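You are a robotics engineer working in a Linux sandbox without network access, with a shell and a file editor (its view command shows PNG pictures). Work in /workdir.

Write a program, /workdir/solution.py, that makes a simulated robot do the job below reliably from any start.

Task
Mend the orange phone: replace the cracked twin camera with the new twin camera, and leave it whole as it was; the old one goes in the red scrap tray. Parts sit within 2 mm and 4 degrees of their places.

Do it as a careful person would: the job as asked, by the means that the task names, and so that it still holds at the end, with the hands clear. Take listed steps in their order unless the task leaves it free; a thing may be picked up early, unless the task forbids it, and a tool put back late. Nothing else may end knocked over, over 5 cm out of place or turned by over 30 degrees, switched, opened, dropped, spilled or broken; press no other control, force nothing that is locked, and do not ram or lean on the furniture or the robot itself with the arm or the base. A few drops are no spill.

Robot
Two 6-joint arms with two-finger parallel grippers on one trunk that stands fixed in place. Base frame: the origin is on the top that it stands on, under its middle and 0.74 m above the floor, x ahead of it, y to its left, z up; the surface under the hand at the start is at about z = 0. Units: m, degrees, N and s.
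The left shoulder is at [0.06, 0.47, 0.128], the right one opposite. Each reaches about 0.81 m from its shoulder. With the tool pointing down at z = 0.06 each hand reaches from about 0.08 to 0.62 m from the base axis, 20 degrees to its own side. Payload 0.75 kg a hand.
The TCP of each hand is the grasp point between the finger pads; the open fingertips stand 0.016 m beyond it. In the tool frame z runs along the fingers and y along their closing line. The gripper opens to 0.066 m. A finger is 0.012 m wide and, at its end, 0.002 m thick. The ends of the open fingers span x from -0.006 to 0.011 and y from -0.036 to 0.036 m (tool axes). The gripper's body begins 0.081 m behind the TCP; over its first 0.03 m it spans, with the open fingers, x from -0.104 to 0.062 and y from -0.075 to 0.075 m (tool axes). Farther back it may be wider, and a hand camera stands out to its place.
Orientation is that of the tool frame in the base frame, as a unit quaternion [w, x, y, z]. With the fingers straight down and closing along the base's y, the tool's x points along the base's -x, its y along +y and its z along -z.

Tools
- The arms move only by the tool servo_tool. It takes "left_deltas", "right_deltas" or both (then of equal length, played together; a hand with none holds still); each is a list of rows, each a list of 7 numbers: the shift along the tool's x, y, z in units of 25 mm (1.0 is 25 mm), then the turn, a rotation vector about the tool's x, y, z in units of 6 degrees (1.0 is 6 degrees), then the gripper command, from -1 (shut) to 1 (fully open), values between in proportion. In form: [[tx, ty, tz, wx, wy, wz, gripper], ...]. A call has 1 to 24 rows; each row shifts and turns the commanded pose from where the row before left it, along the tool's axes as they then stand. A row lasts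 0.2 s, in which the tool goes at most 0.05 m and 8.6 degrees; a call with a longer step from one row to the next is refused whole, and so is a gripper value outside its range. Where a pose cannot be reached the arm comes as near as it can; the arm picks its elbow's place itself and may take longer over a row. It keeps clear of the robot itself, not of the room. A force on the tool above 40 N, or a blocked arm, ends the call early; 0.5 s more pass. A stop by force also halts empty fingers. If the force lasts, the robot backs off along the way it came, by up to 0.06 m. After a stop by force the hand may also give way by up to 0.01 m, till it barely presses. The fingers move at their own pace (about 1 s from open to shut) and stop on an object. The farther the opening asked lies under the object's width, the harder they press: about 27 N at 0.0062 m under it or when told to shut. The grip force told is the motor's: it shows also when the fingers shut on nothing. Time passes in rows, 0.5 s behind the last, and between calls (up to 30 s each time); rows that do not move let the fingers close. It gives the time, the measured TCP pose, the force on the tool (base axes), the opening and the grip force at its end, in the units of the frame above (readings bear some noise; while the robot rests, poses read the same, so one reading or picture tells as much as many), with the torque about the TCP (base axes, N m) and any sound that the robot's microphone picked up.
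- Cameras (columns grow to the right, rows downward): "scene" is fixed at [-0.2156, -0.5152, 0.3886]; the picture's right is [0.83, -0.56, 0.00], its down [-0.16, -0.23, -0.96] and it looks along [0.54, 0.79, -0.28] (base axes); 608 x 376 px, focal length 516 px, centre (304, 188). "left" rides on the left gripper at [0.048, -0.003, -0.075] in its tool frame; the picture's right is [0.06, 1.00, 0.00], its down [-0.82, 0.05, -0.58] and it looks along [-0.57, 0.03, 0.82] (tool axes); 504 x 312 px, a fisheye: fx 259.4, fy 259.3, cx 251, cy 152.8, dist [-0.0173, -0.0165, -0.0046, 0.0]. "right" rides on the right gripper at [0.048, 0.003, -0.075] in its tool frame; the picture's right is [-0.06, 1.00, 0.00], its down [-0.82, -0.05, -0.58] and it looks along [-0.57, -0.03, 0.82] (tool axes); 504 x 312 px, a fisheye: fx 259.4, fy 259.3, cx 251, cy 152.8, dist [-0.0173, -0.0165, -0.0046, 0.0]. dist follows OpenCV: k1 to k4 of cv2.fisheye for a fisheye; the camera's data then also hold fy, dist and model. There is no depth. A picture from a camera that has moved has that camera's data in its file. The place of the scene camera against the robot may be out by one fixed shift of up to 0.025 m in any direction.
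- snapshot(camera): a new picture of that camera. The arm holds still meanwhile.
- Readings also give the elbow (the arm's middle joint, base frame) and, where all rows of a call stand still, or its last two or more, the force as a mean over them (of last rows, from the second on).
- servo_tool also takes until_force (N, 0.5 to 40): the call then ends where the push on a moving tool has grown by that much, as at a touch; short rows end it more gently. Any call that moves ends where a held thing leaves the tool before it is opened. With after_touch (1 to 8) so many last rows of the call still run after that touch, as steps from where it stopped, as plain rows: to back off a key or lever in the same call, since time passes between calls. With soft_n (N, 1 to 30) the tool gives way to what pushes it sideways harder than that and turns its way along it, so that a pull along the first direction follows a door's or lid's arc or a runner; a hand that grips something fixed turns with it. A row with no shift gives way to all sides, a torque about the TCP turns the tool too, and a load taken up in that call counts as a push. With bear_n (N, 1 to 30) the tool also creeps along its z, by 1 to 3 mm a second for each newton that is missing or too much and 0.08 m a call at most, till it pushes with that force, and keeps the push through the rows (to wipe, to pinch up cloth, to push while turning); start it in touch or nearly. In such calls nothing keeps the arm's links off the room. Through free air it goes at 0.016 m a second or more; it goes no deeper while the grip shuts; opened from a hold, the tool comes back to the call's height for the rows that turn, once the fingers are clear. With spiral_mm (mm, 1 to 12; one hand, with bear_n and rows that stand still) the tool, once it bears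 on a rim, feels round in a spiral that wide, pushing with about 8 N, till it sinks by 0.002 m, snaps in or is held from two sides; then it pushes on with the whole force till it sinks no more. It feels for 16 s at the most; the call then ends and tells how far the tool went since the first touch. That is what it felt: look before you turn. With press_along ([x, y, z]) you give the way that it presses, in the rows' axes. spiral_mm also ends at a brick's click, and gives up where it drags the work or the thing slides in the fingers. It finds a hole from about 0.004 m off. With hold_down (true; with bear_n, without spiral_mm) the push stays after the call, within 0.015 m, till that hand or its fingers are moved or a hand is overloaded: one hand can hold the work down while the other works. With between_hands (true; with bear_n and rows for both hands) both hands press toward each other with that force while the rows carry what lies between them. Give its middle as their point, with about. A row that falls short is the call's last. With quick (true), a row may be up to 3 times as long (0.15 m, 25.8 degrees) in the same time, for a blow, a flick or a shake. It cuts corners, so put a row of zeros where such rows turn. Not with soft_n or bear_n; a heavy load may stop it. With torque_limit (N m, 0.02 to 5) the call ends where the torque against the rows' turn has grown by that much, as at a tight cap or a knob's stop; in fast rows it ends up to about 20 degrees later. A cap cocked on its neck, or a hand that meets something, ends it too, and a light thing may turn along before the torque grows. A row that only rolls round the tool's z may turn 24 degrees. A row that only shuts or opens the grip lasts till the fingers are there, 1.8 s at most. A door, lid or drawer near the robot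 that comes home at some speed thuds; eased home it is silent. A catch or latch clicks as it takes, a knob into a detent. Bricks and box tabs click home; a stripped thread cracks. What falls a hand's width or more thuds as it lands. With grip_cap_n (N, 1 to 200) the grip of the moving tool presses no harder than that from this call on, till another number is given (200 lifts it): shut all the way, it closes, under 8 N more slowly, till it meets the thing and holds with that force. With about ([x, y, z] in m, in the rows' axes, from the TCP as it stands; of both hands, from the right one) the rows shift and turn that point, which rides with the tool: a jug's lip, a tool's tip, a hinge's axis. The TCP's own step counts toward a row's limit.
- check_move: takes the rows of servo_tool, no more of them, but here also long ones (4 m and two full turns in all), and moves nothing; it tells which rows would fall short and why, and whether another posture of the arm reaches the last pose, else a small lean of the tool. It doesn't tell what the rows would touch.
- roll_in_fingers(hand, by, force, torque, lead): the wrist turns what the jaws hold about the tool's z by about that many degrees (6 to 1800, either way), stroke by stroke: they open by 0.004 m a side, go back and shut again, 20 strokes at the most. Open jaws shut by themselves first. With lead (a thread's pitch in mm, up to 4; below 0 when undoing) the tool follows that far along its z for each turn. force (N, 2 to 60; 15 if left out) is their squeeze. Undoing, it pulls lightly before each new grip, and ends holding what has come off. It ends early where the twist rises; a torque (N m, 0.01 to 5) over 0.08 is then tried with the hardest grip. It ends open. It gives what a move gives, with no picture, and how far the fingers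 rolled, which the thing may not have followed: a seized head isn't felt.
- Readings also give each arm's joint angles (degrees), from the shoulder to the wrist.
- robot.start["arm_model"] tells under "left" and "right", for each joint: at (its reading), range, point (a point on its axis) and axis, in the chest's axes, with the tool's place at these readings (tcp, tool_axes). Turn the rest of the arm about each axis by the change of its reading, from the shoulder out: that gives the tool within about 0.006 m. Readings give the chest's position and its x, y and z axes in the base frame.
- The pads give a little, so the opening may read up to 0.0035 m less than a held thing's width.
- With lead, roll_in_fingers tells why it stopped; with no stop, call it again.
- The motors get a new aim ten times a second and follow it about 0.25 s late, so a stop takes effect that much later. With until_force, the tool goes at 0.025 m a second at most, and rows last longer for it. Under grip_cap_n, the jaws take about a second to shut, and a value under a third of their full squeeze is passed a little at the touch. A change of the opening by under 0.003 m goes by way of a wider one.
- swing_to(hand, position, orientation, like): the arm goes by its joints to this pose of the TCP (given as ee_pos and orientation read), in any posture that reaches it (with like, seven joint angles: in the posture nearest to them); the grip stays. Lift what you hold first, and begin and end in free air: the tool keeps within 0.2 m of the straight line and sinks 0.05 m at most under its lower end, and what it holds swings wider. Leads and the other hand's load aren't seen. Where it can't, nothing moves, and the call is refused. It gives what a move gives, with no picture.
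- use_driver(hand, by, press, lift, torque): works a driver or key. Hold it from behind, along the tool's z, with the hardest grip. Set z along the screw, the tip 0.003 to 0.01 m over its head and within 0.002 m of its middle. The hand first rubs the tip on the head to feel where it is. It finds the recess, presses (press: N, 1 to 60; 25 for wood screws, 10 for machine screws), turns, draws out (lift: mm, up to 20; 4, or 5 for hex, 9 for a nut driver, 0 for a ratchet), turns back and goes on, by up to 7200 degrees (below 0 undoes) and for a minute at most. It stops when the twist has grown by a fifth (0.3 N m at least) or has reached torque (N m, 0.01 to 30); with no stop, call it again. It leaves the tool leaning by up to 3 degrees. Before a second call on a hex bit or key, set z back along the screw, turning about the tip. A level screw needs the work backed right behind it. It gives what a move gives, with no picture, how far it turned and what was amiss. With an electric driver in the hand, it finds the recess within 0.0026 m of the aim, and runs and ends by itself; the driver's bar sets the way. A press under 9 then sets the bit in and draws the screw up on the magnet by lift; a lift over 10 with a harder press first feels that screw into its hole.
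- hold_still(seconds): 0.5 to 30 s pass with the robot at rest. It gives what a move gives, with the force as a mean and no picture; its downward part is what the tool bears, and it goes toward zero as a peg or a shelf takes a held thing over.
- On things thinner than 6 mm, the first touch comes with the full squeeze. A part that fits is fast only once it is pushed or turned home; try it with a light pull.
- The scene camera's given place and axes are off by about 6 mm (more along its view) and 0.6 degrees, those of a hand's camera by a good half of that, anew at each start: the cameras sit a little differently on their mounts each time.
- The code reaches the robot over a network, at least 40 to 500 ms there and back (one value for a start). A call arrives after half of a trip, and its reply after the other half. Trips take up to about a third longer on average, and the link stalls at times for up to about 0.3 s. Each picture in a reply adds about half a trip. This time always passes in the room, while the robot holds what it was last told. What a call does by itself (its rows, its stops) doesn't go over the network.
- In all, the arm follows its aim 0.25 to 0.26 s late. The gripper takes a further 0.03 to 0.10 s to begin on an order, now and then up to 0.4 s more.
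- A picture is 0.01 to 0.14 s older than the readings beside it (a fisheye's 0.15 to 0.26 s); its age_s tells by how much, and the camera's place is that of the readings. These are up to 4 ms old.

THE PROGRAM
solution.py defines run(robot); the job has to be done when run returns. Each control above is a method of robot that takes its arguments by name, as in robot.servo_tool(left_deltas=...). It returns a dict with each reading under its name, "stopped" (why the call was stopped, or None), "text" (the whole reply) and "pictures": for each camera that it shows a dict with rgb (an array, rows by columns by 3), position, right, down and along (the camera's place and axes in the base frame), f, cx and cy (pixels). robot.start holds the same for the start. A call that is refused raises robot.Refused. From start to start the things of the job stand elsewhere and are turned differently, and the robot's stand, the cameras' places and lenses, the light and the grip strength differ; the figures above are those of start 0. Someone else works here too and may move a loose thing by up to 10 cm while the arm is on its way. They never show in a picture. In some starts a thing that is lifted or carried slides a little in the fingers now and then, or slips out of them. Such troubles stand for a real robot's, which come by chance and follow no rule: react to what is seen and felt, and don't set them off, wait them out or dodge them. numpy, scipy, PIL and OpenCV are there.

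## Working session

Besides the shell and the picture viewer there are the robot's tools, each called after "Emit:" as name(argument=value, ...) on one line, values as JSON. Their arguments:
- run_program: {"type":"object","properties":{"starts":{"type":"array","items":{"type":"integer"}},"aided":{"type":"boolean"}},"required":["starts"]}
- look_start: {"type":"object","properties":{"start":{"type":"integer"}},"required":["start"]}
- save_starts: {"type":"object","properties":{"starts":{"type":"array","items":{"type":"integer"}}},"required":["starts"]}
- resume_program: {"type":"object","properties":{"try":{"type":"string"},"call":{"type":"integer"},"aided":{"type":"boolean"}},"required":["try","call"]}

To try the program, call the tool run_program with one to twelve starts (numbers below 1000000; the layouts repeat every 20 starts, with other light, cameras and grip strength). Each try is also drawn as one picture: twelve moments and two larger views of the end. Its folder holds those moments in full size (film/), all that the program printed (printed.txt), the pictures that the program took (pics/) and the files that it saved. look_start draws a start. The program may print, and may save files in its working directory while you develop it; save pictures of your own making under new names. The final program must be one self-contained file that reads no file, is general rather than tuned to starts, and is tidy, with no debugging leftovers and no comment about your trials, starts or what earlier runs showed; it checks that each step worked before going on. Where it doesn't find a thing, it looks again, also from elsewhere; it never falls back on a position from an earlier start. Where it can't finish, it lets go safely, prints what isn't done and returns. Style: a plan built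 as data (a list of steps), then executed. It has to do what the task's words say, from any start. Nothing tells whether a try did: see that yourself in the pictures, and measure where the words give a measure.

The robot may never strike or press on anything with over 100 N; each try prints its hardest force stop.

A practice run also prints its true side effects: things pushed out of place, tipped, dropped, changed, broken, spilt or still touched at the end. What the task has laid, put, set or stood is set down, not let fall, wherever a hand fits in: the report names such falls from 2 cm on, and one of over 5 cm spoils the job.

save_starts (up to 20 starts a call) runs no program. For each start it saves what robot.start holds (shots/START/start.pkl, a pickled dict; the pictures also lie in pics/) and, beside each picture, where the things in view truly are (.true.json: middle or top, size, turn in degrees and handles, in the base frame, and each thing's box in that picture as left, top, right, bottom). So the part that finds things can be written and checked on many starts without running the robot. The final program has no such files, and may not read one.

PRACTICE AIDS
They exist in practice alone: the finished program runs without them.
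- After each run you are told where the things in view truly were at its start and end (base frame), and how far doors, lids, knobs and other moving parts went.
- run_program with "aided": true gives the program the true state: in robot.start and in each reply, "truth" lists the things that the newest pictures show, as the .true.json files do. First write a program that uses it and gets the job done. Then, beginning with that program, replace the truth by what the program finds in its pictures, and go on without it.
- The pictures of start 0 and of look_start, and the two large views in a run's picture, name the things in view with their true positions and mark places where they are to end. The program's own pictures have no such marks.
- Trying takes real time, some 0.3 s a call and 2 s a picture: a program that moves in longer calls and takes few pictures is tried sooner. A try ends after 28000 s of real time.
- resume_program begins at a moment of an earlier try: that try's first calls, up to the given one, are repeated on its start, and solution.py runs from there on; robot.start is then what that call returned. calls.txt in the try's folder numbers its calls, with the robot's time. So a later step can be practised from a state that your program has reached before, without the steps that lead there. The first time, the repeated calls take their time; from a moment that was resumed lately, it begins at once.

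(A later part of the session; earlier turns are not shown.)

Emit:
run_program(starts=[50,66,68,74,78,84,90,91,93,94], aided=true)

```text
start 50: the program ran to its end; ended at 187 s after 156 calls; force stops 0; side effects: none; picture: runs/032_start50/film.png
truly, at the start (base frame, m): new twin camera middle [0.097, 0.201, 0.019], turned -121.0 degrees; orange phone cover middle [0.25, 0.15, 0.031], turned -90.0 degrees; cracked twin camera middle [0.297, 0.15, 0.022], turned -90.0 degrees; scrap top [0.21, -0.005, 0.004], turned -90.0 degrees; keypad phone leaflet middle [0.509, -0.47, 0.133], turned -90.0 degrees; logic board middle [0.295, -0.332, 0.017], turned -90.0 degrees; front parts board middle [0.25, -0.285, 0.008], turned -90.0 degrees; rear parts board middle [0.25, -0.655, 0.008], turned -90.0 degrees; front shell middle [0.295, -0.238, 0.019], turned -90.0 degrees; slim battery middle [0.17, -0.597, 0.018], turned -90.0 degrees; camera leaflet middle [0.482, 0.162, 0.133], turned -78.0 degrees; camera rest middle [0.097, 0.201, 0.008], turned -121.0 degrees
truly, at the end (base frame, m): new twin camera middle [0.297, 0.15, 0.022], turned -90.0 degrees; camera bracket middle [0.297, 0.15, 0.024], turned -90.0 degrees; orange phone cover middle [0.25, 0.15, 0.031], turned -90.0 degrees; cracked twin camera middle [0.21, -0.007, 0.008], turned -90.0 degrees; scrap top [0.21, -0.007, 0.004], turned -90.0 degrees; camera leaflet middle [0.482, 0.162, 0.133], turned -78.0 degrees; keypad phone leaflet middle [0.509, -0.47, 0.133], turned -90.0 degrees; logic board middle [0.295, -0.332, 0.017], turned -90.0 degrees; camera rest middle [0.097, 0.201, 0.008], turned -121.0 degrees; front parts board middle [0.25, -0.285, 0.008],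 turned -90.0 degrees; red scrap tray middle [0.21, -0.007, 0.011], turned -90.0 degrees; front shell middle [0.295, -0.238, 0.019], turned -90.0 degrees; small display middle [0.17, -0.332, 0.017], turned -90.0 degrees; rubber keypad middle [0.17, -0.238, 0.017], turned -90.0 degrees; slim battery middle [0.17, -0.597, 0.018], turned -90.0 degrees; rear parts board middle [0.25, -0.655, 0.008], turned -90.0 degrees
pics 55 calls 100 time 186.8

start 66: the program ran to its end; ended at 209 s after 172 calls; force stops 0; side effects: none; picture: runs/032_start66/film.png
truly, at the start (base frame, m): new twin camera middle [0.401, 0.312, 0.019], turned -77.0 degrees; orange phone cover middle [0.35, 0.2, 0.031], turned -90.0 degrees; cracked twin camera middle [0.397, 0.2, 0.022], turned -90.0 degrees; scrap top [0.31, 0.045, 0.004], turned -90.0 degrees; slim battery middle [0.27, -0.547, 0.018], turned -90.0 degrees; keypad phone leaflet middle [0.609, -0.42, 0.133], turned -90.0 degrees; rear parts board middle [0.35, -0.605, 0.008], turned -90.0 degrees; logic board middle [0.395, -0.282, 0.017], turned -90.0 degrees; camera rest middle [0.401, 0.312, 0.008], turned -77.0 degrees; small display middle [0.27, -0.282, 0.017], turned -90.0 degrees; front parts board middle [0.35, -0.235, 0.008], turned -90.0 degrees; front shell middle [0.395, -0.188, 0.019], turned -90.0 degrees; rubber keypad middle [0.27, -0.188, 0.017], turned -90.0 degrees; camera leaflet middle [0.588, 0.191, 0.133], turned -90.0 degrees
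truly, at the end (base frame, m): new twin camera middle [0.397, 0.2, 0.022], turned -90.0 degrees; camera bracket middle [0.397, 0.2, 0.024], turned -90.0 degrees; orange phone cover middle [0.35, 0.2, 0.031], turned -90.0 degrees; cracked twin camera middle [0.312, 0.046, 0.008], turned -90.0 degrees; scrap top [0.31, 0.045, 0.004], turned -90.0 degrees; red scrap tray middle [0.31, 0.045, 0.011], turned -90.0 degrees; camera rest middle [0.401, 0.312, 0.008], turned -77.0 degrees; small display middle [0.27, -0.282, 0.017], turned -90.0 degrees; logic board middle [0.395, -0.282, 0.017], turned -90.0 degrees; slim battery middle [0.27, -0.547, 0.018], turned -90.0 degrees; front parts board middle [0.35, -0.235, 0.008], turned -90.0 degrees; keypad phone leaflet middle [0.609, -0.42, 0.133], turned -90.0 degrees; rubber keypad middle [0.27, -0.188, 0.017], turned -90.0 degrees; front shell middle [0.395, -0.188, 0.019], turned -90.0 degrees; rear parts board middle [0.35, -0.605, 0.008], turned -90.0 degrees; camera leaflet middle [0.588, 0.191, 0.133], turned -90.0 degrees
pics 52 calls 119 time 208.8

start 68: the program ran to its end; ended at 303 s after 235 calls; force stops 0; side effects: none; picture: runs/032_start68/film.png
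truly, at the start (base frame, m): new twin camera middle [0.28, 0.216, 0.019], turned -115.0 degrees; orange phone cover middle [0.35, 0.1, 0.031], turned -90.0 degrees; cracked twin camera middle [0.397, 0.1, 0.022], turned -90.0 degrees; scrap top [0.31, -0.055, 0.004], turned -90.0 degrees; red scrap tray middle [0.31, -0.055, 0.011], turned -90.0 degrees; camera rest middle [0.28, 0.216, 0.008], turned -115.0 degrees; rubber keypad middle [0.27, -0.288, 0.017], turned -90.0 degrees; front shell middle [0.395, -0.288, 0.019], turned -90.0 degrees; camera leaflet middle [0.596, 0.125, 0.133], turned -86.0 degrees; front parts board middle [0.35, -0.335, 0.008], turned -90.0 degrees; small display middle [0.27, -0.382, 0.017], turned -90.0 degrees; logic board middle [0.395, -0.382, 0.017], turned -90.0 degrees
truly, at the end (base frame, m): new twin camera middle [0.397, 0.1, 0.022], turned -90.0 degrees; camera bracket middle [0.397, 0.1, 0.024], turned -90.0 degrees; orange phone cover middle [0.35, 0.1, 0.031], turned -90.0 degrees; cracked twin camera middle [0.303, -0.042, 0.008], turned -90.0 degrees; scrap top [0.31, -0.055, 0.004], turned -90.0 degrees; camera rest middle [0.28, 0.216, 0.008], turned -115.0 degrees; small display middle [0.27, -0.382, 0.017], turned -90.0 degrees; logic board middle [0.395, -0.382, 0.017], turned -90.0 degrees; front parts board middle [0.35, -0.335, 0.008], turned -90.0 degrees; rubber keypad middle [0.27, -0.288, 0.017], turned -90.0 degrees; front shell middle [0.395, -0.288, 0.019], turned -90.0 degrees; red scrap tray middle [0.31, -0.055, 0.011], turned -90.0 degrees; keypad phone leaflet middle [0.609, -0.52, 0.133], turned -90.0 degrees; slim battery middle [0.27, -0.647, 0.018], turned -90.0 degrees; camera leaflet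 middle [0.596, 0.125, 0.133], turned -86.0 degrees; rear parts board middle [0.35, -0.705, 0.008], turned -90.0 degrees
[17] take the bracket off: stopped in row 9 (left hand): the held thing left the tool; the commanded pose is now the measured one
[18] take the bracket off: the bracket lies on something else
pics 65 calls 169 time 303.3

start 74: the program ran to its end; ended at 203 s after 158 calls; force stops 0; side effects: none; picture: runs/032_start74/film.png
truly, at the start (base frame, m): new twin camera middle [0.169, 0.218, 0.019], turned -123.0 degrees; orange phone cover middle [0.35, 0.2, 0.031], turned -90.0 degrees; cracked twin camera middle [0.397, 0.2, 0.022], turned -90.0 degrees; scrap top [0.31, 0.045, 0.004], turned -90.0 degrees; slim battery middle [0.27, -0.547, 0.018], turned -90.0 degrees; keypad phone leaflet middle [0.609, -0.42, 0.133], turned -90.0 degrees; rear parts board middle [0.35, -0.605, 0.008], turned -90.0 degrees; logic board middle [0.395, -0.282, 0.017], turned -90.0 degrees; small display middle [0.27, -0.282, 0.017], turned -90.0 degrees; front parts board middle [0.35, -0.235, 0.008], turned -90.0 degrees; front shell middle [0.395, -0.188, 0.019], turned -90.0 degrees; rubber keypad middle [0.27, -0.188, 0.017], turned -90.0 degrees; camera rest middle [0.169, 0.218, 0.008], turned -123.0 degrees
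truly, at the end (base frame, m): new twin camera middle [0.397, 0.2, 0.022], turned -90.0 degrees; camera bracket middle [0.397, 0.2, 0.024], turned -90.0 degrees; orange phone cover middle [0.35, 0.2, 0.031], turned -90.0 degrees; cracked twin camera middle [0.31, 0.047, 0.008], turned -90.0 degrees; scrap top [0.31, 0.045, 0.004], turned -90.0 degrees; camera rest middle [0.169, 0.218, 0.008], turned -123.0 degrees; red scrap tray middle [0.31, 0.045, 0.011], turned -90.0 degrees; small display middle [0.27, -0.282, 0.017], turned -90.0 degrees; logic board middle [0.395, -0.282, 0.017], turned -90.0 degrees; slim battery middle [0.27, -0.547, 0.018], turned -90.0 degrees; front parts board middle [0.35, -0.235, 0.008], turned -90.0 degrees; keypad phone leaflet middle [0.609, -0.42, 0.133], turned -90.0 degrees; rubber keypad middle [0.27, -0.188, 0.017], turned -90.0 degrees; front shell middle [0.395, -0.188, 0.019], turned -90.0 degrees; rear parts board middle [0.35, -0.605, 0.008], turned -90.0 degrees; camera leaflet middle [0.604, 0.133, 0.133], turned -87.0 degrees
pics 53 calls 104 time 202.9

start 78: the program ran to its end; ended at 204 s after 167 calls; force stops 0; side effects: none; picture: runs/032_start78/film.png
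truly, at the start (base frame, m): new twin camera middle [0.323, 0.323, 0.019], turned -112.0 degrees; orange phone cover middle [0.35, 0.2, 0.031], turned -90.0 degrees; cracked twin camera middle [0.397, 0.2, 0.022], turned -90.0 degrees; scrap top [0.31, 0.045, 0.004], turned -90.0 degrees; slim battery middle [0.27, -0.547, 0.018], turned -90.0 degrees; keypad phone leaflet middle [0.609, -0.42, 0.133], turned -90.0 degrees; rear parts board middle [0.35, -0.605, 0.008], turned -90.0 degrees; logic board middle [0.395, -0.282, 0.017], turned -90.0 degrees; small display middle [0.27, -0.282, 0.017], turned -90.0 degrees; front parts board middle [0.35, -0.235, 0.008], turned -90.0 degrees; camera rest middle [0.323, 0.323, 0.008], turned -112.0 degrees; front shell middle [0.395, -0.188, 0.019], turned -90.0 degrees; rubber keypad middle [0.27, -0.188, 0.017], turned -90.0 degrees; camera leaflet middle [0.597, 0.118, 0.133], turned -82.0 degrees
truly, at the end (base frame, m): new twin camera middle [0.397, 0.2, 0.022], turned -90.0 degrees; camera bracket middle [0.397, 0.2, 0.024], turned -90.0 degrees; orange phone cover middle [0.35, 0.2, 0.031], turned -90.0 degrees; cracked twin camera middle [0.308, 0.044, 0.008], turned -90.0 degrees; scrap top [0.31, 0.044, 0.004], turned -90.0 degrees; camera rest middle [0.323, 0.323, 0.008], turned -112.0 degrees; red scrap tray middle [0.31, 0.044, 0.011], turned -90.0 degrees; small display middle [0.27, -0.282, 0.017], turned -90.0 degrees; logic board middle [0.395, -0.282, 0.017], turned -90.0 degrees; slim battery middle [0.27, -0.547, 0.018], turned -90.0 degrees; front parts board middle [0.35, -0.235, 0.008], turned -90.0 degrees; keypad phone leaflet middle [0.609, -0.42, 0.133], turned -90.0 degrees; rubber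 keypad middle [0.27, -0.188, 0.017], turned -90.0 degrees; front shell middle [0.395, -0.188, 0.019], turned -90.0 degrees; rear parts board middle [0.35, -0.605, 0.008], turned -90.0 degrees; camera leaflet middle [0.597, 0.118, 0.133], turned -82.0 degrees
pics 54 calls 112 time 203.9

start 84: the program ran to its end; ended at 254 s after 173 calls; force stops 0; side effects: none; picture: runs/032_start84/film.png
truly, at the start (base frame, m): new twin camera middle [0.398, 0.281, 0.019], turned -72.0 degrees; orange phone cover middle [0.35, 0.1, 0.031], turned -90.0 degrees; cracked twin camera middle [0.397, 0.1, 0.022], turned -90.0 degrees; scrap top [0.31, -0.055, 0.004], turned -90.0 degrees; red scrap tray middle [0.31, -0.055, 0.011], turned -90.0 degrees; camera rest middle [0.398, 0.281, 0.008], turned -72.0 degrees; front shell middle [0.395, -0.288, 0.019], turned -90.0 degrees; rubber keypad middle [0.27, -0.288, 0.017], turned -90.0 degrees; camera leaflet middle [0.597, 0.087, 0.133], turned -84.0 degrees; front parts board middle [0.35, -0.335, 0.008], turned -90.0 degrees; logic board middle [0.395, -0.382, 0.017], turned -90.0 degrees; small display middle [0.27, -0.382, 0.017], turned -90.0 degrees
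truly, at the end (base frame, m): new twin camera middle [0.397, 0.1, 0.022], turned -90.0 degrees; camera bracket middle [0.397, 0.1, 0.024], turned -90.0 degrees; orange phone cover middle [0.35, 0.1, 0.031], turned -90.0 degrees; cracked twin camera middle [0.303, -0.039, 0.008], turned -90.0 degrees; scrap top [0.31, -0.055, 0.004], turned -90.0 degrees; small display middle [0.27, -0.382, 0.017], turned -90.0 degrees; logic board middle [0.395, -0.382, 0.017], turned -90.0 degrees; camera rest middle [0.398, 0.281, 0.008], turned -72.0 degrees; front parts board middle [0.35, -0.335, 0.008], turned -90.0 degrees; rubber keypad middle [0.27, -0.288, 0.017], turned -90.0 degrees; front shell middle [0.395, -0.288, 0.019], turned -90.0 degrees; red scrap tray middle [0.31, -0.055, 0.011], turned -90.0 degrees; keypad phone leaflet middle [0.609, -0.52, 0.133], turned -90.0 degrees; slim battery middle [0.27, -0.647, 0.018], turned -90.0 degrees; camera leaflet middle [0.597, 0.087, 0.133], turned -84.0 degrees; rear parts board middle [0.35, -0.705, 0.008], turned -90.0 degrees
pics 52 calls 120 time 254.0

start 90: the program ran to its end; ended at 202 s after 150 calls; force stops 0; side effects: none; picture: runs/032_start90/film.png
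truly, at the start (base frame, m): new twin camera middle [0.097, 0.201, 0.019], turned -121.0 degrees; camera bracket middle [0.297, 0.15, 0.024], turned -90.0 degrees; orange phone cover middle [0.25, 0.15, 0.031], turned -90.0 degrees; cracked twin camera middle [0.297, 0.15, 0.022], turned -90.0 degrees; scrap top [0.21, -0.005, 0.004], turned -90.0 degrees; red scrap tray middle [0.21, -0.005, 0.011], turned -90.0 degrees; camera leaflet middle [0.482, 0.162, 0.133], turned -78.0 degrees; front shell middle [0.295, -0.238, 0.019], turned -90.0 degrees; rubber keypad middle [0.17, -0.238, 0.017], turned -90.0 degrees; camera rest middle [0.097, 0.201, 0.008], turned -121.0 degrees; front parts board middle [0.25, -0.285, 0.008], turned -90.0 degrees; logic board middle [0.295, -0.332, 0.017], turned -90.0 degrees; small display middle [0.17, -0.332, 0.017], turned -90.0 degrees
truly, at the end (base frame, m): new twin camera middle [0.297, 0.15, 0.022], turned -90.0 degrees; camera bracket middle [0.297, 0.15, 0.024], turned -90.0 degrees; orange phone cover middle [0.25, 0.15, 0.031], turned -90.0 degrees; cracked twin camera middle [0.209, -0.006, 0.008], turned -90.0 degrees; scrap top [0.21, -0.005, 0.004], turned -90.0 degrees; camera leaflet middle [0.482, 0.162, 0.133], turned -78.0 degrees; logic board middle [0.295, -0.332, 0.017], turned -90.0 degrees; keypad phone leaflet middle [0.509, -0.47, 0.133], turned -90.0 degrees; camera rest middle [0.097, 0.201, 0.008], turned -121.0 degrees; front parts board middle [0.25, -0.285, 0.008], turned -90.0 degrees; red scrap tray middle [0.21, -0.005, 0.011], turned -90.0 degrees; front shell middle [0.295, -0.238, 0.019], turned -90.0 degrees; small display middle [0.17, -0.332, 0.017], turned -90.0 degrees; rubber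 keypad middle [0.17, -0.238, 0.017], turned -90.0 degrees; slim battery middle [0.17, -0.597, 0.018], turned -90.0 degrees; rear parts board middle [0.25, -0.655, 0.008], turned -90.0 degrees
pics 52 calls 97 time 201.9

start 91: the program ran to its end; ended at 280 s after 170 calls; force stops 0; side effects: none; picture: runs/032_start91/film.png
truly, at the start (base frame, m): new twin camera middle [0.17, 0.119, 0.019], turned -64.0 degrees; orange phone cover middle [0.35, 0.1, 0.031], turned -90.0 degrees; cracked twin camera middle [0.397, 0.1, 0.022], turned -90.0 degrees; scrap top [0.31, -0.055, 0.004], turned -90.0 degrees; red scrap tray middle [0.31, -0.055, 0.011], turned -90.0 degrees; front shell middle [0.395, -0.288, 0.019], turned -90.0 degrees; rubber keypad middle [0.27, -0.288, 0.017], turned -90.0 degrees; camera rest middle [0.17, 0.119, 0.008], turned -64.0 degrees; front parts board middle [0.35, -0.335, 0.008], turned -90.0 degrees; camera leaflet middle [0.594, 0.208, 0.133], turned -82.0 degrees; logic board middle [0.395, -0.382, 0.017], turned -90.0 degrees; small display middle [0.27, -0.382, 0.017], turned -90.0 degrees
truly, at the end (base frame, m): new twin camera middle [0.397, 0.1, 0.022], turned -90.0 degrees; camera bracket middle [0.397, 0.1, 0.024], turned -90.0 degrees; orange phone cover middle [0.35, 0.1, 0.031], turned -90.0 degrees; cracked twin camera middle [0.303, -0.038, 0.008], turned -90.0 degrees; scrap top [0.31, -0.055, 0.004], turned -90.0 degrees; camera rest middle [0.17, 0.119, 0.008], turned -64.0 degrees; small display middle [0.27, -0.382, 0.017], turned -90.0 degrees; logic board middle [0.395, -0.382, 0.017], turned -90.0 degrees; front parts board middle [0.35, -0.335, 0.008], turned -90.0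 degrees; rubber keypad middle [0.27, -0.288, 0.017], turned -90.0 degrees; front shell middle [0.395, -0.288, 0.019], turned -90.0 degrees; red scrap tray middle [0.31, -0.055, 0.011], turned -90.0 degrees; keypad phone leaflet middle [0.609, -0.52, 0.133], turned -90.0 degrees; camera leaflet middle [0.594, 0.208, 0.133], turned -82.0 degrees; slim battery middle [0.27, -0.647, 0.018], turned -90.0 degrees; rear parts board middle [0.35, -0.705, 0.008], turned -90.0 degrees
pics 52 calls 117 time 280.3

start 93: the program ran to its end; ended at 215 s after 180 calls; force stops 0; side effects: none; picture: runs/032_start93/film.png
truly, at the start (base frame, m): new twin camera middle [0.19, 0.145, 0.019], turned -91.0 degrees; orange phone cover middle [0.35, 0.1, 0.031], turned -90.0 degrees; cracked twin camera middle [0.397, 0.1, 0.022], turned -90.0 degrees; scrap top [0.31, -0.055, 0.004], turned -90.0 degrees; red scrap tray middle [0.31, -0.055, 0.011], turned -90.0 degrees; camera rest middle [0.19, 0.145, 0.008], turned -91.0 degrees; rubber keypad middle [0.27, -0.288, 0.017], turned -90.0 degrees; front shell middle [0.395, -0.288, 0.019], turned -90.0 degrees; camera leaflet middle [0.598, 0.034, 0.133], turned -86.0 degrees; front parts board middle [0.35, -0.335, 0.008], turned -90.0 degrees; small display middle [0.27, -0.382, 0.017], turned -90.0 degrees; logic board middle [0.395, -0.382, 0.017], turned -90.0 degrees
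truly, at the end (base frame, m): new twin camera middle [0.397, 0.1, 0.022], turned -90.0 degrees; camera bracket middle [0.397, 0.1, 0.024], turned -90.0 degrees; orange phone cover middle [0.35, 0.1, 0.031], turned -90.0 degrees; cracked twin camera middle [0.303, -0.038, 0.008], turned -89.0 degrees; scrap top [0.31, -0.055, 0.004], turned -90.0 degrees; camera rest middle [0.19, 0.145, 0.008], turned -91.0 degrees; small display middle [0.27, -0.382, 0.017], turned -90.0 degrees; logic board middle [0.395, -0.382, 0.017], turned -90.0 degrees; front parts board middle [0.35, -0.335, 0.008], turned -90.0 degrees; rubber keypad middle [0.27, -0.288, 0.017], turned -90.0 degrees; front shell middle [0.395, -0.288, 0.019], turned -90.0 degrees; red scrap tray middle [0.31, -0.055, 0.011], turned -90.0 degrees; keypad phone leaflet middle [0.609, -0.52, 0.133], turned -90.0 degrees; slim battery middle [0.27, -0.647, 0.018], turned -90.0 degrees; camera leaflet middle [0.598, 0.034, 0.133], turned -86.0 degrees; rear parts board middle [0.35, -0.705, 0.008], turned -90.0 degrees
pics 57 calls 122 time 214.5

start 94: the program ran to its end; ended at 217 s after 179 calls; force stops 0; side effects: none; picture: runs/032_start94/film.png
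truly, at the start (base frame, m): new twin camera middle [0.169, 0.218, 0.019], turned -123.0 degrees; orange phone cover middle [0.35, 0.2, 0.031], turned -90.0 degrees; cracked twin camera middle [0.397, 0.2, 0.022], turned -90.0 degrees; scrap top [0.31, 0.045, 0.004], turned -90.0 degrees; slim battery middle [0.27, -0.547, 0.018], turned -90.0 degrees; keypad phone leaflet middle [0.609, -0.42, 0.133], turned -90.0 degrees; rear parts board middle [0.35, -0.605, 0.008], turned -90.0 degrees; logic board middle [0.395, -0.282, 0.017], turned -90.0 degrees; small display middle [0.27, -0.282, 0.017], turned -90.0 degrees; front parts board middle [0.35, -0.235, 0.008], turned -90.0 degrees; front shell middle [0.395, -0.188, 0.019], turned -90.0 degrees; camera rest middle [0.169, 0.218, 0.008], turned -123.0 degrees; rubber keypad middle [0.27, -0.188, 0.017], turned -90.0 degrees
truly, at the end (base frame, m): new twin camera middle [0.397, 0.2, 0.022], turned -90.0 degrees; camera bracket middle [0.397, 0.2, 0.024], turned -90.0 degrees; orange phone cover middle [0.35, 0.2, 0.031], turned -90.0 degrees; cracked twin camera middle [0.309, 0.046, 0.008], turned -90.0 degrees; scrap top [0.31, 0.045, 0.004], turned -90.0 degrees; camera rest middle [0.169, 0.218, 0.008], turned -123.0 degrees; red scrap tray middle [0.31, 0.045, 0.011], turned -90.0 degrees; small display middle [0.27, -0.282, 0.017], turned -90.0 degrees; logic board middle [0.395, -0.282, 0.017], turned -90.0 degrees; slim battery middle [0.27, -0.547, 0.018], turned -90.0 degrees; front parts board middle [0.35, -0.235, 0.008], turned -90.0 degrees; keypad phone leaflet middle [0.609, -0.42, 0.133], turned -90.0 degrees; rubber keypad middle [0.27, -0.188, 0.017], turned -90.0 degrees; front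 shell middle [0.395, -0.188, 0.019], turned -90.0 degrees; rear parts board middle [0.35, -0.605, 0.008], turned -90.0 degrees; camera leaflet middle [0.604, 0.133, 0.133], turned -87.0 degrees
pics 57 calls 121 time 217.3
```

```bash
cd /workdir; ls; ls src dev; wc -l src/*; cat dev/mk.sh
```

```text
dev
old
pics
runs
shots
solution.py
src
start0
dev:
a.png
b.png
ba.py
ba1.py
ba2.py
ba3.py
c.png
cam1.py
cam2.py
cam3.py
cam4.py
cam5.py
cam6.py
cam7.py
cam8.py
cam9.py
camshare.py
ed1.py
ed2.py
edge.py
fing.npy
fing.py
fmask.png
fmask.py
fr1.py
fr2.py
fr3.py
geo.py
griph.py
griph2.py
groups1.py
groups2.py
h.py
hue2.py
kin.py
lib0.py
lm.py
logm.py
look.pkl
m0.png
m1.png
mk.sh
mont.py
moved.py
px.py
px1.py
px2.py
px3.py
px4.py
px5.py
s0.py
s1.py
s2.py
s3.py
s4.py
s5.py
s6.py
s7.py
slide.py
slide2.py
snaps.py
sub.py
sum.py
t1.py
t2.py
t3.py
t4.py
tab.py
v.py

src:
a_geom.py
b_see.py
c_arm.py
d_shapes.py
e_job.py
x_exp1.py
x_exp2.py
x_exp3.py
x_exp4.py
x_log.py
x_test.py
   89 src/a_geom.py
  308 src/b_see.py
  170 src/c_arm.py
   47 src/d_shapes.py
  569 src/e_job.py
   58 src/x_exp1.py
   20 src/x_exp2.py
   50 src/x_exp3.py
   30 src/x_exp4.py
   95 src/x_log.py
   40 src/x_test.py
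 1476 total
#!/bin/sh
cd /workdir; out=solution.py; : > $out
for f in "$@"; do cat src/$f.py >> $out; done
python3 -c "import ast;ast.parse(open('solution.py').read())" && wc -l $out
```

```bash
cd /workdir; cat src/e_job.py
```

```text
SHAPES = {'phone': PHONE, 'tray': TRAY, 'rest': REST, 'cover': COVER, 'bracket': BRACKET, **CAMERAS}

# seat: the part's place in the phone; grip: where the fingertips take it; opening: of the fingers round it;
# width: what the shut fingers read; entry: how deep it goes into its seat; push: how far beyond the seat
# the hand first aims; snaps: whether it has catches; slack: allowed miss over the seat.
Part = namedtuple('Part', 'seat grip opening width entry push snaps slack')
PARTS = {
    'cover': Part(seat=flat(-0.0004, -0.0002, 0.0227), grip=flat(-0.0039, 0, 0.0058), opening=0.05, width=0.0312,
                  entry=0.003, push=0.009, snaps=True, slack=doubt(0.5, 1, 0.6, 0.25)),
    'bracket': Part(seat=flat(0.0469, -0.0001, 0.0213), grip=flat(0, 0, 0.0017), opening=0.046, width=0.0338,
                    entry=0.005, push=0.003, snaps=True, slack=doubt(0.5, 1, 1.2, 0.7)),
    **dict.fromkeys(CAMERAS, Part(seat=flat(0.047, 0, 0.018), grip=flat(0, 0, 0.004), opening=0.04, width=0.0288,
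                                  entry=0.0025, push=0.003, snaps=False, slack=doubt(0.45, 1, 1.5, 0.8))),
}
ON_REST = flat(0, 0, 0.015)


# ---------------------------------------------------------------- what is where

def apart(shape, A, B):
    """How far the border of a thing lies from one place to another: sideways and up, at the most."""
    shifts = apply(inv(A) @ B, shape.border) - shape.border
    return norm(shifts[:, :2], axis=1).max(), np.abs(shifts[:, 2]).max()


def facing(place, yaw, period):
    """Of the places at which a thing looks the same, the one turned most nearly by yaw."""
    return place @ flat(0, 0, 0, period * np.round((yaw - yaw_of(place)) / period))


class Bench:
    """The believed places of the things, and the parts of the mat that were seen bare."""

    CELL = 0.003
    GRID = level_grid(np.array([0.3, 0.2, 0]), 130, CELL)

    def __init__(self):
        self.places = {}
        self.homes = {name: ('phone', part.seat) for name, part in PARTS.items()}
        self.homes['new camera'] = 'rest', ON_REST
        self.bare = np.zeros(self.GRID.shape[:2], np.uint8)

    def home(self, name):
        carrier, offset = self.homes[name]
        return self.places[carrier] @ offset

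    def at_home(self, name):
        return name in self.homes and norm(self.home(name)[:3, 3] - self.places[name][:3, 3]) < 0.008

    def others(self, name):
        return [(SHAPES[other], place) for other, place in self.places.items() if other != name]

    def lies_free(self, name):
        border = apply(self.places[name], SHAPES[name].border)
        return all(shape.distance(place, border).min() > 0 for shape, place in self.others(name))

    def in_tray(self, name):
        return TRAY.distance(self.places['tray'], self.places[name][:3, 3]) < -0.008

    def put(self, name, place, held=None):
        """Note a thing's new place; what lies on it has gone along."""
        old = self.places.get(name)
        if old is not None and name not in PARTS:
            for part in PARTS:
                if part != held and SHAPES[name].distance(old, self.places[part][:3, 3]) < 0:
                    self.places[part] = place @ inv(old) @ self.places[part]
        self.places[name] = place

    def ground(self, name, point):
        """The height of whatever lies under a part at this point."""
        return max([0] + [place[2, 3] + top for shape, place in self.others(name)
                          for box, _, top in shape.blocks if outside(apply(inv(place), point), box) < 0])

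    def fit(self, picture, name, prior, doubts, reach, shape=None):
        """Fit a thing; a fit that is too thin, of the wrong colour or without its marks has no share."""
        shape = shape or SHAPES[name]
        others = [(SHAPES[part], inv(self.places[name]) @ self.places[part])
                  for part in PARTS if part in self.places and name == 'phone']
        fit, wide = (picture.fit(shape, prior, doubts, pixels, others) for pixels in (3, reach))
        if wide.count > 1.03 * fit.count:
            fit = wide
        sound = fit.count >= 24 and picture.has_hue(shape, fit.place) and picture.has_marks(shape, fit.place)
        return fit if sound else fit._replace(share=0)

    def fit_camera(self, picture, name, near):
        """Find a loose camera by its face, on whatever lies under it. Its edges may not show on a dark ground."""
        shape = SHAPES[name]
        for place in picture.candidates(shape, np.r_[near[:2], self.ground(name, near)], 0.008, 1):
            fit = self.fit(picture, name, place, doubt(1, 0.3, 0.5, 4), 4)
            return fit._replace(place=fit.place if fit.share > 0.65 else place,
                                share=picture.likeness(shape.face, place), count=len(shape.points))
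        return Fit(pose(near), 0.0, 0, None)

    def search(self, picture, name, centre, radius):
        """The best fit of a thing anywhere within radius of a point, or None."""
        shape, loose = HOLDER if name == 'phone' else SHAPES[name], name in PARTS
        fits = []
        for z in (0.002, 0.012, 0.021) if loose else (0,):
            for place in picture.candidates(shape, np.r_[centre[:2], z], radius):
                if name in CAMERAS:
                    fits.append(self.fit_camera(picture, name, place[:3, 3]))
                else:
                    fits.append(self.fit(picture, name, place, doubt(10, 6, 5 if loose else 2.5, 5), 10, shape))
        fits = [fit for fit in fits if fit.share > shape.enough and fit.count > 0.25 * len(shape.points)]
        return max(fits, key=lambda fit: fit.count * fit.share ** 2, default=None)

    def sight(self, picture, name, radius=0.0, held=None):
        """Measure a thing where it is believed to be, else within radius of there. Tells whether it was seen."""
        if self.at_home(name):
            carrier, before = self.homes[name][0], self.places[name]
            if self.sight(picture, carrier, radius):
                if norm(self.places[name][:3, 3] - before[:3, 3]) > 0.015 or self.sight_at_home(picture, name):
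                    return True
        believed = self.places[name]
        if name in CAMERAS:
            fit = self.fit_camera(picture, name, believed[:3, 3])
        elif name in PARTS:
            fit = self.fit(picture, name, believed, doubt(4, 3, 3, 4), 10)
        else:
            fit = self.fit(picture, name, levelled(believed, 0), doubt(5, 3, 1, 3), 10)
        if fit.share < SHAPES[name].enough + 0.15 and radius:
            fit = max(fit, self.search(picture, name, believed[:3, 3], radius) or fit, key=lambda fit: fit.share)
        seen = fit.share > SHAPES[name].enough
        if seen:
            self.put(name, facing(fit.place, yaw_of(believed), SHAPES[name].period), held)
        return seen

    def sight_at_home(self, picture, name):
        if name not in CAMERAS:
            fit = self.fit(picture, name, self.home(name), doubt(2, 2, 2, 2), 8)
        elif self.homes[name][0] == 'rest':
            fit = self.fit(picture, name, self.home(name), doubt(3, 0.2, 0.3, 5), 8)
        else:
            fit = self.fit(picture, name, self.home(name), doubt(1.5, 0.2, 0.3, 2), 4, SUNK_CAMERA)
        seen = fit.share > SHAPES[name].enough
        if seen:
            self.places[name] = fit.place
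        return seen

    def note_mat(self, picture):
        pixels, eye = picture.project(np.eye(4), self.GRID), picture.camera[:3, 3]
        seen = picture.shows(pixels) & (norm(self.GRID - eye, axis=-1) < 1.6 * eye[2])
        hues = picture.hues(pixels)
        mat = seen & (norm(hues - MAT_GREEN, axis=-1) < 0.18)
        if mat.any():
            self.bare[seen] = norm(hues[seen] - np.median(hues[mat], axis=0), axis=-1) < 0.13

    def free_spot(self, name, shoulder):
        """A roomy spot near the part, in easy reach and well clear of unknown things, which may be tall."""
        def distance_from(cells):
            return cv2.distanceTransform(np.pad(np.uint8(~cells), 1), cv2.DIST_L2, 5)[1:-1, 1:-1] * self.CELL

        taken = cv2.morphologyEx(self.bare, cv2.MORPH_CLOSE, np.ones((5, 5), np.uint8)) == 0
        known = np.min([shape.distance(place, self.GRID) for shape, place in self.others(name)], axis=0)
        free = np.float32(np.minimum(distance_from(taken), known))
        reach = norm(self.GRID[..., :2] - shoulder, axis=-1)
        headroom = distance_from(taken & (known > 0.03))
        usable = (reach > 0.245) & (reach < 0.55) & (headroom > 0.065)
        patch = level_grid(np.zeros(3), int(SHAPES[name].radius / self.CELL) + 1, self.CELL)
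        way = (norm(self.GRID - self.places[name][:3, 3], axis=-1) - 2 * np.minimum(headroom, 0.11)
               + 2 * np.abs(reach - np.clip(reach, 0.29, 0.48)))
        spots = []
        for turn in np.radians([0, 30, -30, 60, -60, -90]):
            yaw = yaw_of(self.places['phone']) + turn
            room = cv2.erode(free, np.uint8(SHAPES[name].distance(flat(0, 0, 0, yaw), patch) < 0))
            cost = np.where(usable & (room > 0.008), way - 8 * np.minimum(room, 0.025) + 0.08 * abs(turn), np.inf)
            spots.append((cost.min(), flat(*self.GRID.reshape(-1, 3)[cost.argmin()], yaw)))
        cost, spot = min(spots, key=lambda entry: entry[0])
        if np.isinf(cost):
            raise Trouble('no bare spot for the ' + name)
        return spot


# ---------------------------------------------------------------- the work

def hand_at(tips):
    """The tool's pose with the fingers along -z of a frame and their tips at its origin."""
    return tips @ FINGERS_DOWN @ pose(-TIP)


def lookout(x, y, z=0.2):
    """A pose from which the hand's camera looks down on a point."""
    return hand_at(pose((x, y, z), (0, np.radians(20), 0)))


LOOKOUTS = [lookout(x, y) for x, y in
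            ((0.37, 0.17), (0.26, 0.2), (0.15, 0.17), (0.28, 0.03), (0.33, 0.33), (0.2, 0.08))]
OUT_OF_THE_WAY = hand_at(flat(0.33, -0.4, 0.24))
TRAVEL_HEIGHT = 0.052
CARRY_HEIGHT = 0.037


class Mender:
    """Moves the parts with the left hand, measuring each move with that hand's camera."""

    def __init__(self, robot):
        self.robot = robot
        self.arm, self.other = Arm(robot, 'left'), Arm(robot, 'right')
        self.bench = Bench()
        self.places = self.bench.places
        self.mount = self.held = self.hold = self.missing = None
        self.grip_trims = dict.fromkeys(PARTS, 0.0)

    # ---- looking

    def look(self):
        reply = self.robot.snapshot(camera='left')
        picture = Picture(reply['pictures']['left'], self.arm.pose @ self.mount)
        picture.mask_fingers(self.arm.pose, self.arm.width)
        if self.held:
            self.check_hold(picture)
        return picture

    def grips(self, name):
        return abs(self.arm.width - PARTS[name].width) < 0.0022

    def check_hold(self, picture):
        """Make sure that the part is still in the fingers, and measure how far it has slid there."""
        name, place = self.held, self.arm.pose @ self.hold
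        self.places[name] = place
        if not self.grips(name):
            raise Trouble('the %s has left the fingers' % name)
        doubts = np.array([0.3, 0.1, 1.5, 3, 3, 3]) * MM if name in CAMERAS else doubt(3, 3, 4, 3)
        for reach in (3, 6, 10):
            fit = self.bench.fit(picture, name, place, doubts, reach)
            if fit.share > SHAPES[name].enough:
                self.places[name], self.hold = fit.place, inv(self.arm.pose) @ fit.place
                return

    def measure(self, name):
        if not self.bench.sight(self.look(), name, held=self.held):
            raise Trouble('the %s is not where it was' % name)
        return self.places[name]

    def approach(self, name, view):
        """Bring the hand to the pose view(place) over a thing, following the thing if it has been moved."""
        for _ in range(5):
            wanted = view(self.places[name])
            self.travel(wanted)
            if not self.bench.sight(self.look(), name, 0.13, self.held):
                self.seek(name)
            elif norm(gap(wanted, view(self.places[name])) / doubt(8, 6, 6, 6)) < 1:
                return
        raise Trouble('the %s does not show where it was seen' % name)

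    def locate(self, name):
        self.travel(self.clear(self.arm.pose))
        if not self.bench.sight(self.look(), name, 0.13):
            self.seek(name)

    def overlook(self, point):
        """A pose in easy reach for looking down on a point."""
        way = point[:2] - self.arm.shoulder
        return lookout(*(self.arm.shoulder + way / norm(way) * np.clip(norm(way), 0.27, 0.49)), 0.12)

    def seek(self, name):
        """Look for a thing from other places: from low down with a part in the hand, else from high up."""
        point = self.places[name][:3, 3]
        if self.held:
            self.missing = name
            views = [pose((dx, dy, 0)) @ self.arm.pose for dx, dy in ((-0.06, 0.06), (0, 0.08), (-0.08, 0), (0, -0.06))]
        else:
            views = [self.overlook(point), self.overlook(point + [-0.07, 0.04, 0])] + LOOKOUTS
        for view in views:
            self.travel(view)
            if self.bench.sight(self.look(), name, 0.2 if name in PARTS else 0.3, self.held):
                self.missing = None
                return
        if name in PARTS and norm(self.bench.home(name)[:2, 3] - point[:2]) < 0.04:
            self.places[name] = self.bench.home(name)
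        raise Trouble('cannot find the ' + name)

    # ---- getting ready

    def make_room(self):
        self.other.move(OUT_OF_THE_WAY)
        self.arm.read(self.other.reply)

    def check_camera(self):
        """Measure how the camera sits on the hand."""
        for view in LOOKOUTS:
            data = self.robot.snapshot(camera='left')['pictures']['left']
            self.mount, share = camera_mount(data, read_pose(self.arm.reply, 'left'), self.arm.width)
            if share > 0.6:
                return
            self.travel(view)
        raise Trouble('the fingers do not show in the picture')

    def survey(self):
        """Find the things, and learn the arm's zero errors from how the phone shows."""
        views, phones = [], []
        for number, view in enumerate(LOOKOUTS):
            if number < 3 or not phones:
                self.travel(view)
                views.append((self.look(), self.arm.q))
                fit = self.bench.search(views[-1][0], 'phone', view[:3, 3], 0.25)
                phones += [(fit, *views[-1])] if fit else []
        if not phones:
            raise Trouble('cannot find the phone')
        self.calibrate(phones, views)
        for name in ('tray', 'rest'):
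            self.places[name] = self.discover(name, [picture for picture, _ in views])
        self.places.update({name: self.bench.home(name) for name in PARTS})

    def calibrate(self, phones, views):
        phone = facing(max(phones, key=lambda seen: seen[0].count)[0].place, 0, np.pi)
        for offset in ((-0.03, -0.05, 0.12), (0.01, 0.04, 0.07)):
            self.travel(lookout(*(phone[:3, 3] * [1, 1, 0] + offset)))
            views.append((self.look(), self.arm.q))
            fit = self.bench.search(views[-1][0], 'phone', phone[:3, 3], 0.13)
            phones += [(fit, *views[-1])] if fit else []
        sightings = [(q, inv(picture.camera) @ facing(fit.place, yaw_of(phone), np.pi),
                      np.linalg.cholesky(fit.spread + np.diag(doubt(1.2, 1, 0.3, 0.3) ** 2)))
                     for fit, picture, q in phones]

        def misses(x):
            errors, into = np.r_[0, x[3:]], inv(flat(x[0], x[1], 0, x[2]))
            return np.concatenate([x[3:] / np.radians([0.6, 0.8, 3, 1.5, 4])] + [
                np.linalg.solve(root, twist(into @ self.arm.chain.forward(q + errors)[0] @ self.mount @ seen))
                for q, seen, root in sightings])

        x = least_squares(misses, np.r_[phone[:2, 3], yaw_of(phone), np.zeros(5)], loss='soft_l1', f_scale=2).x
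        correction = np.r_[0, x[3:]]
        self.arm.zero_errors += correction
        self.arm.read(self.arm.reply)
        for picture, q in views:
            picture.camera = self.arm.chain.forward(q + correction)[0] @ self.mount
            self.bench.note_mat(picture)
        ways = [flat(x[0], x[1], 0, x[2] + turn) for turn in (0, np.pi)]
        self.places['phone'] = max(ways, key=lambda way: sum(
            picture.fit(COVER, way @ PARTS['cover'].seat, doubt(3, 2, 1, 1), 6).count for picture, _ in views))

    def discover(self, name, pictures):
        """Find a thing in these pictures, or else in new ones."""
        for view in [None] + LOOKOUTS[::-1]:
            if view is not None:
                self.travel(view)
                pictures = [self.look()]
            fits = [self.bench.search(picture, name, picture.camera[:3, 3], 0.3) for picture in pictures]
            if any(fits):
                best = max(filter(None, fits), key=lambda fit: fit.count * fit.share ** 2)
                return facing(best.place, yaw_of(self.places['phone']), np.pi)
        raise Trouble('cannot find the ' + name)

    # ---- moving

    def clear(self, tool):
        """The same pose, or one above it from which the hand and its part can travel."""
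        if self.held:
            lowest = apply(tool @ self.hold, SHAPES[self.held].border * [1, 1, 0])[:, 2].min()
            return raised(tool, max(0, CARRY_HEIGHT - lowest))
        return raised(tool, max(0, TRAVEL_HEIGHT - apply(tool, TIP)[2]))

    def travel(self, target):
        """Go up, across and down."""
        if norm(self.arm.pose[:2, 3] - target[:2, 3]) > 0.012:
            if self.clear(self.arm.pose)[2, 3] > self.arm.pose[2, 3] + 0.003:
                self.arm.move(self.clear(self.arm.pose), pace=0.008)
            self.arm.move(self.clear(target), pace=0.018 if self.held else 0.028)
            if self.clear(target)[2, 3] < target[2, 3] + 0.001:
                return
        self.arm.move(target, pace=0.008)

    def grasp(self, name, place):
        """The tool's pose for gripping a part that lies at this place."""
        backwards = abs(yaw_of(self.places['phone'])) > np.pi / 2
        return hand_at(place @ PARTS[name].grip @ flat(0, 0, self.grip_trims[name], np.pi * backwards))

    def pick(self, name):
        if self.missing:    # the part's destination did not show from low down
            self.seek(self.missing)
        part, arm = PARTS[name], self.arm
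        above = SHAPES[name].top - part.grip[2, 3] + 0.005
        arm.opening = part.opening
        self.approach(name, lambda place: self.clear(raised(self.grasp(name, place), above + 0.012)))
        near = raised(self.grasp(name, self.places[name]), above)
        arm.move(near, pace=0.006)
        arm.settle(near, doubt(1.2, 1.5, 2, 1.5))
        arm.move(self.grasp(name, self.measure(name)), pace=0.004)
        slack = doubt(0.6, 0.35 if name in CAMERAS else 0.6, 1.5, 1)
        for _ in range(3):
            arm.settle(self.grasp(name, self.places[name]), slack)
            if np.abs(gap(arm.pose, self.grasp(name, self.measure(name))) / slack).max() < 1.5:
                break
        arm.grip(0)
        if not self.grips(name):
            # Next time grip higher if the fingers caught on something, lower if they missed, and search afresh.
            trim = self.grip_trims[name] + 0.4 * MM * np.sign(arm.width - part.width)
            self.grip_trims[name] = np.clip(trim, -0.8 * MM, 0.8 * MM)
            self.places[name] = raised(self.places[name], 0.01)
            raise Trouble('the fingers read %.1f mm on the %s' % (arm.width / MM, name))
        self.held, self.hold = name, inv(arm.pose) @ self.places[name]
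        if name in CAMERAS:
            level = inv(self.grasp(name, np.eye(4)))
            x, _, z, _, pitch, _ = twist(inv(level) @ self.hold)
            self.hold = level @ pose((x, 0, z), (0, pitch, 0))
        arm.dip(-part.entry - 0.003)
        self.look()

    def let_go(self):
        """Open the fingers and draw them off the part."""
        name = self.held
        self.places[name], self.held = self.arm.pose @ self.hold, None
        self.arm.grip(PARTS[name].opening)
        self.arm.move(raised(self.arm.pose, SHAPES[name].top + 0.008), pace=0.005)

    def set_down(self, place):
        """Lower the part to this place till it touches, and leave it there."""
        tool = raised(place @ inv(self.hold), 0.005)
        self.travel(tool)
        if self.arm.pose[2, 3] > tool[2, 3] + 0.005:
            raise Trouble('something is in the way of the ' + self.held)
        depth = self.arm.pose[2, 3] - tool[2, 3] + 0.008
        for _ in range(4):
            before = self.arm.pose[2, 3]
            self.arm.dip(depth)
            if before - self.arm.pose[2, 3] < depth - 0.002:
                break
            depth = 0.004
        self.let_go()

    def choose_spot(self, name):
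        """A spot for the part that a new picture shows to be bare."""
        spot = self.bench.free_spot(name, self.arm.shoulder)
        for _ in range(4):
            self.travel(self.overlook(spot[:3, 3] - [0.015, 0, 0]))
            self.bench.note_mat(self.look())
            before, spot = spot, self.bench.free_spot(name, self.arm.shoulder)
            if norm(spot[:2, 3] - before[:2, 3]) < 0.04:
                break
        return spot

    def tray_spot(self, tray):
        """Where a camera goes in the tray. In a far tray it goes toward the arm, and the hand leans out."""
        way = np.r_[self.arm.shoulder - tray[:2, 3], 0]
        inward, shift = way / norm(way), np.clip(norm(way) - 0.54, 0, 0.018)
        lean = np.clip((norm(way) - shift - 0.575) / 0.18, 0, 0.6)
        x, y, _ = tray[:3, 3] + shift * inward
        yaw = yaw_of(facing(tray, yaw_of(self.places['phone']), np.pi))
        spot = flat(x, y, TRAY.top + SUNK_CAMERA.radius * lean, yaw)
        return nudged(spot, np.r_[0, 0, 0, np.cross([0, 0, lean], inward)])

    # ---- the steps

    def lay_aside(self, name):
        if not self.bench.lies_free(name):
            spot = self.choose_spot(name)
            self.pick(name)
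            self.set_down(spot)
        self.locate(name)
        if not self.bench.lies_free(name):
            raise Trouble('the %s lies on something else' % name)

    def scrap(self, name):
        if not self.bench.in_tray(name):
            self.pick(name)
            self.approach('tray', lambda tray: self.clear(self.tray_spot(tray) @ inv(self.hold)))
            self.set_down(self.tray_spot(self.places['tray']))
        self.locate(name)
        if not self.bench.in_tray(name):
            raise Trouble('the %s is not in the tray' % name)

    def seat(self, name):
        part = PARTS[name]
        self.pick(name)
        self.bench.homes[name] = 'phone', part.seat
        self.approach('phone', lambda phone: self.clear(raised(phone @ part.seat @ inv(self.hold), part.entry + 0.008)))
        for _ in range(3):
            self.line_up(name)
            if self.press_home(name):
                break
            self.arm.dip(-0.006)
        else:
            raise Trouble('the %s does not go in' % name)
        self.let_go()
        if 'pop' in self.arm.sounds.split('snap')[-1]:
            self.measure(name)
            raise Trouble('the %s has sprung out again' % name)
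        sideways, up = apart(SHAPES[name], self.measure(name), self.bench.home(name))
        if sideways > 0.0016 or up > 0.0012:
            raise Trouble('the %s lies %.1f mm beside and %.1f mm above its seat' % (name, sideways / MM, up / MM))

    def line_up(self, name):
        """Hold the part just over its seat, measuring again till the aim stays the same."""
        part, arm = PARTS[name], self.arm
        arm.move(raised(self.bench.home(name), part.entry + 0.004) @ inv(self.hold), pace=0.005)
        self.measure('phone')
        for _ in range(3):
            hold, target = self.hold, raised(self.bench.home(name), part.entry + 0.002)
            settled = arm.settle(target, part.slack, hold, self.bench.home(name)[2, 3] + 0.0015)
            self.measure('phone')
            slid = gap(arm.pose @ hold, self.places[name])
            change = gap(target, raised(self.bench.home(name), part.entry + 0.002)) - slid
            if settled and np.abs(change / part.slack).max() < 0.8:
                break

    def press_home(self, name):
        """Push the part into its seat. Tells whether it went all the way and, if it has catches, snapped in."""
        self.arm.sounds = ''
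        depth = self.places[name][2, 3] - self.bench.home(name)[2, 3] + PARTS[name].push
        for push in (depth, 0.005, 0.008):
            self.arm.dip(push)
            self.measure('phone')
            sideways, _ = apart(SHAPES[name], self.bench.home(name), self.places[name])
            height = self.places[name][2, 3] - self.bench.home(name)[2, 3]
            if 'snap' in self.arm.sounds if PARTS[name].snaps else height < 0.0012:
                return True
            if sideways > 0.002:
                return False
        return not PARTS[name].snaps and sideways < 0.0012 and height < 0.002

    def withdraw(self):
        self.arm.opening = FULL_OPENING
        self.travel(LOOKOUTS[1])

    def recover(self, on_the_spot):
        """After a trouble, leave the hand empty and clear. A held part goes on the bare mat, or down where it is."""
        name = self.held
        if name:
            place = self.places[name] = self.arm.pose @ self.hold
            if self.grips(name):
                below = levelled(place, self.bench.ground(name, place[:3, 3]))
                self.set_down(below if on_the_spot else self.bench.free_spot(name, self.arm.shoulder))
            self.held = None
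        self.arm.grip(max(self.arm.opening, min(self.arm.width + 0.01, FULL_OPENING)))
        self.arm.move(self.clear(self.arm.pose), pace=0.006)
        self.arm.grip(FULL_OPENING)


PLAN = [
    ('move the right hand out of the way', Mender.make_room, ()),
    ('check the hand camera', Mender.check_camera, ()),
    ('find the things', Mender.survey, ()),
    ('take the cover off', Mender.lay_aside, ('cover',)),
    ('take the bracket off', Mender.lay_aside, ('bracket',)),
    ('put the cracked camera in the scrap tray', Mender.scrap, ('cracked camera',)),
    ('put the new camera in', Mender.seat, ('new camera',)),
    ('put the bracket back', Mender.seat, ('bracket',)),
    ('put the cover back', Mender.seat, ('cover',)),
    ('clear the hand away', Mender.withdraw, ()),
]
ATTEMPTS = 6


def run(robot):
    mender = Mender(robot)

    def works(title, action, *arguments):
        try:
            action(mender, *arguments)
        except (Trouble, robot.Refused, np.linalg.LinAlgError) as trouble:
            print('%s: %s' % (title, trouble))
            return False
        return True

    def done(title, action, arguments):
        for _ in range(ATTEMPTS):
            if works(title, action, *arguments):
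                return True
            if not any(works('free the hand', Mender.recover, on_the_spot) for on_the_spot in (False, True, True)):
                break
        return False

    for number, step in enumerate(PLAN):
        if not done(*step):
            print('NOT DONE:', '; '.join(title for title, _, _ in PLAN[number:]))
            return
        print('done:', step[0])
```

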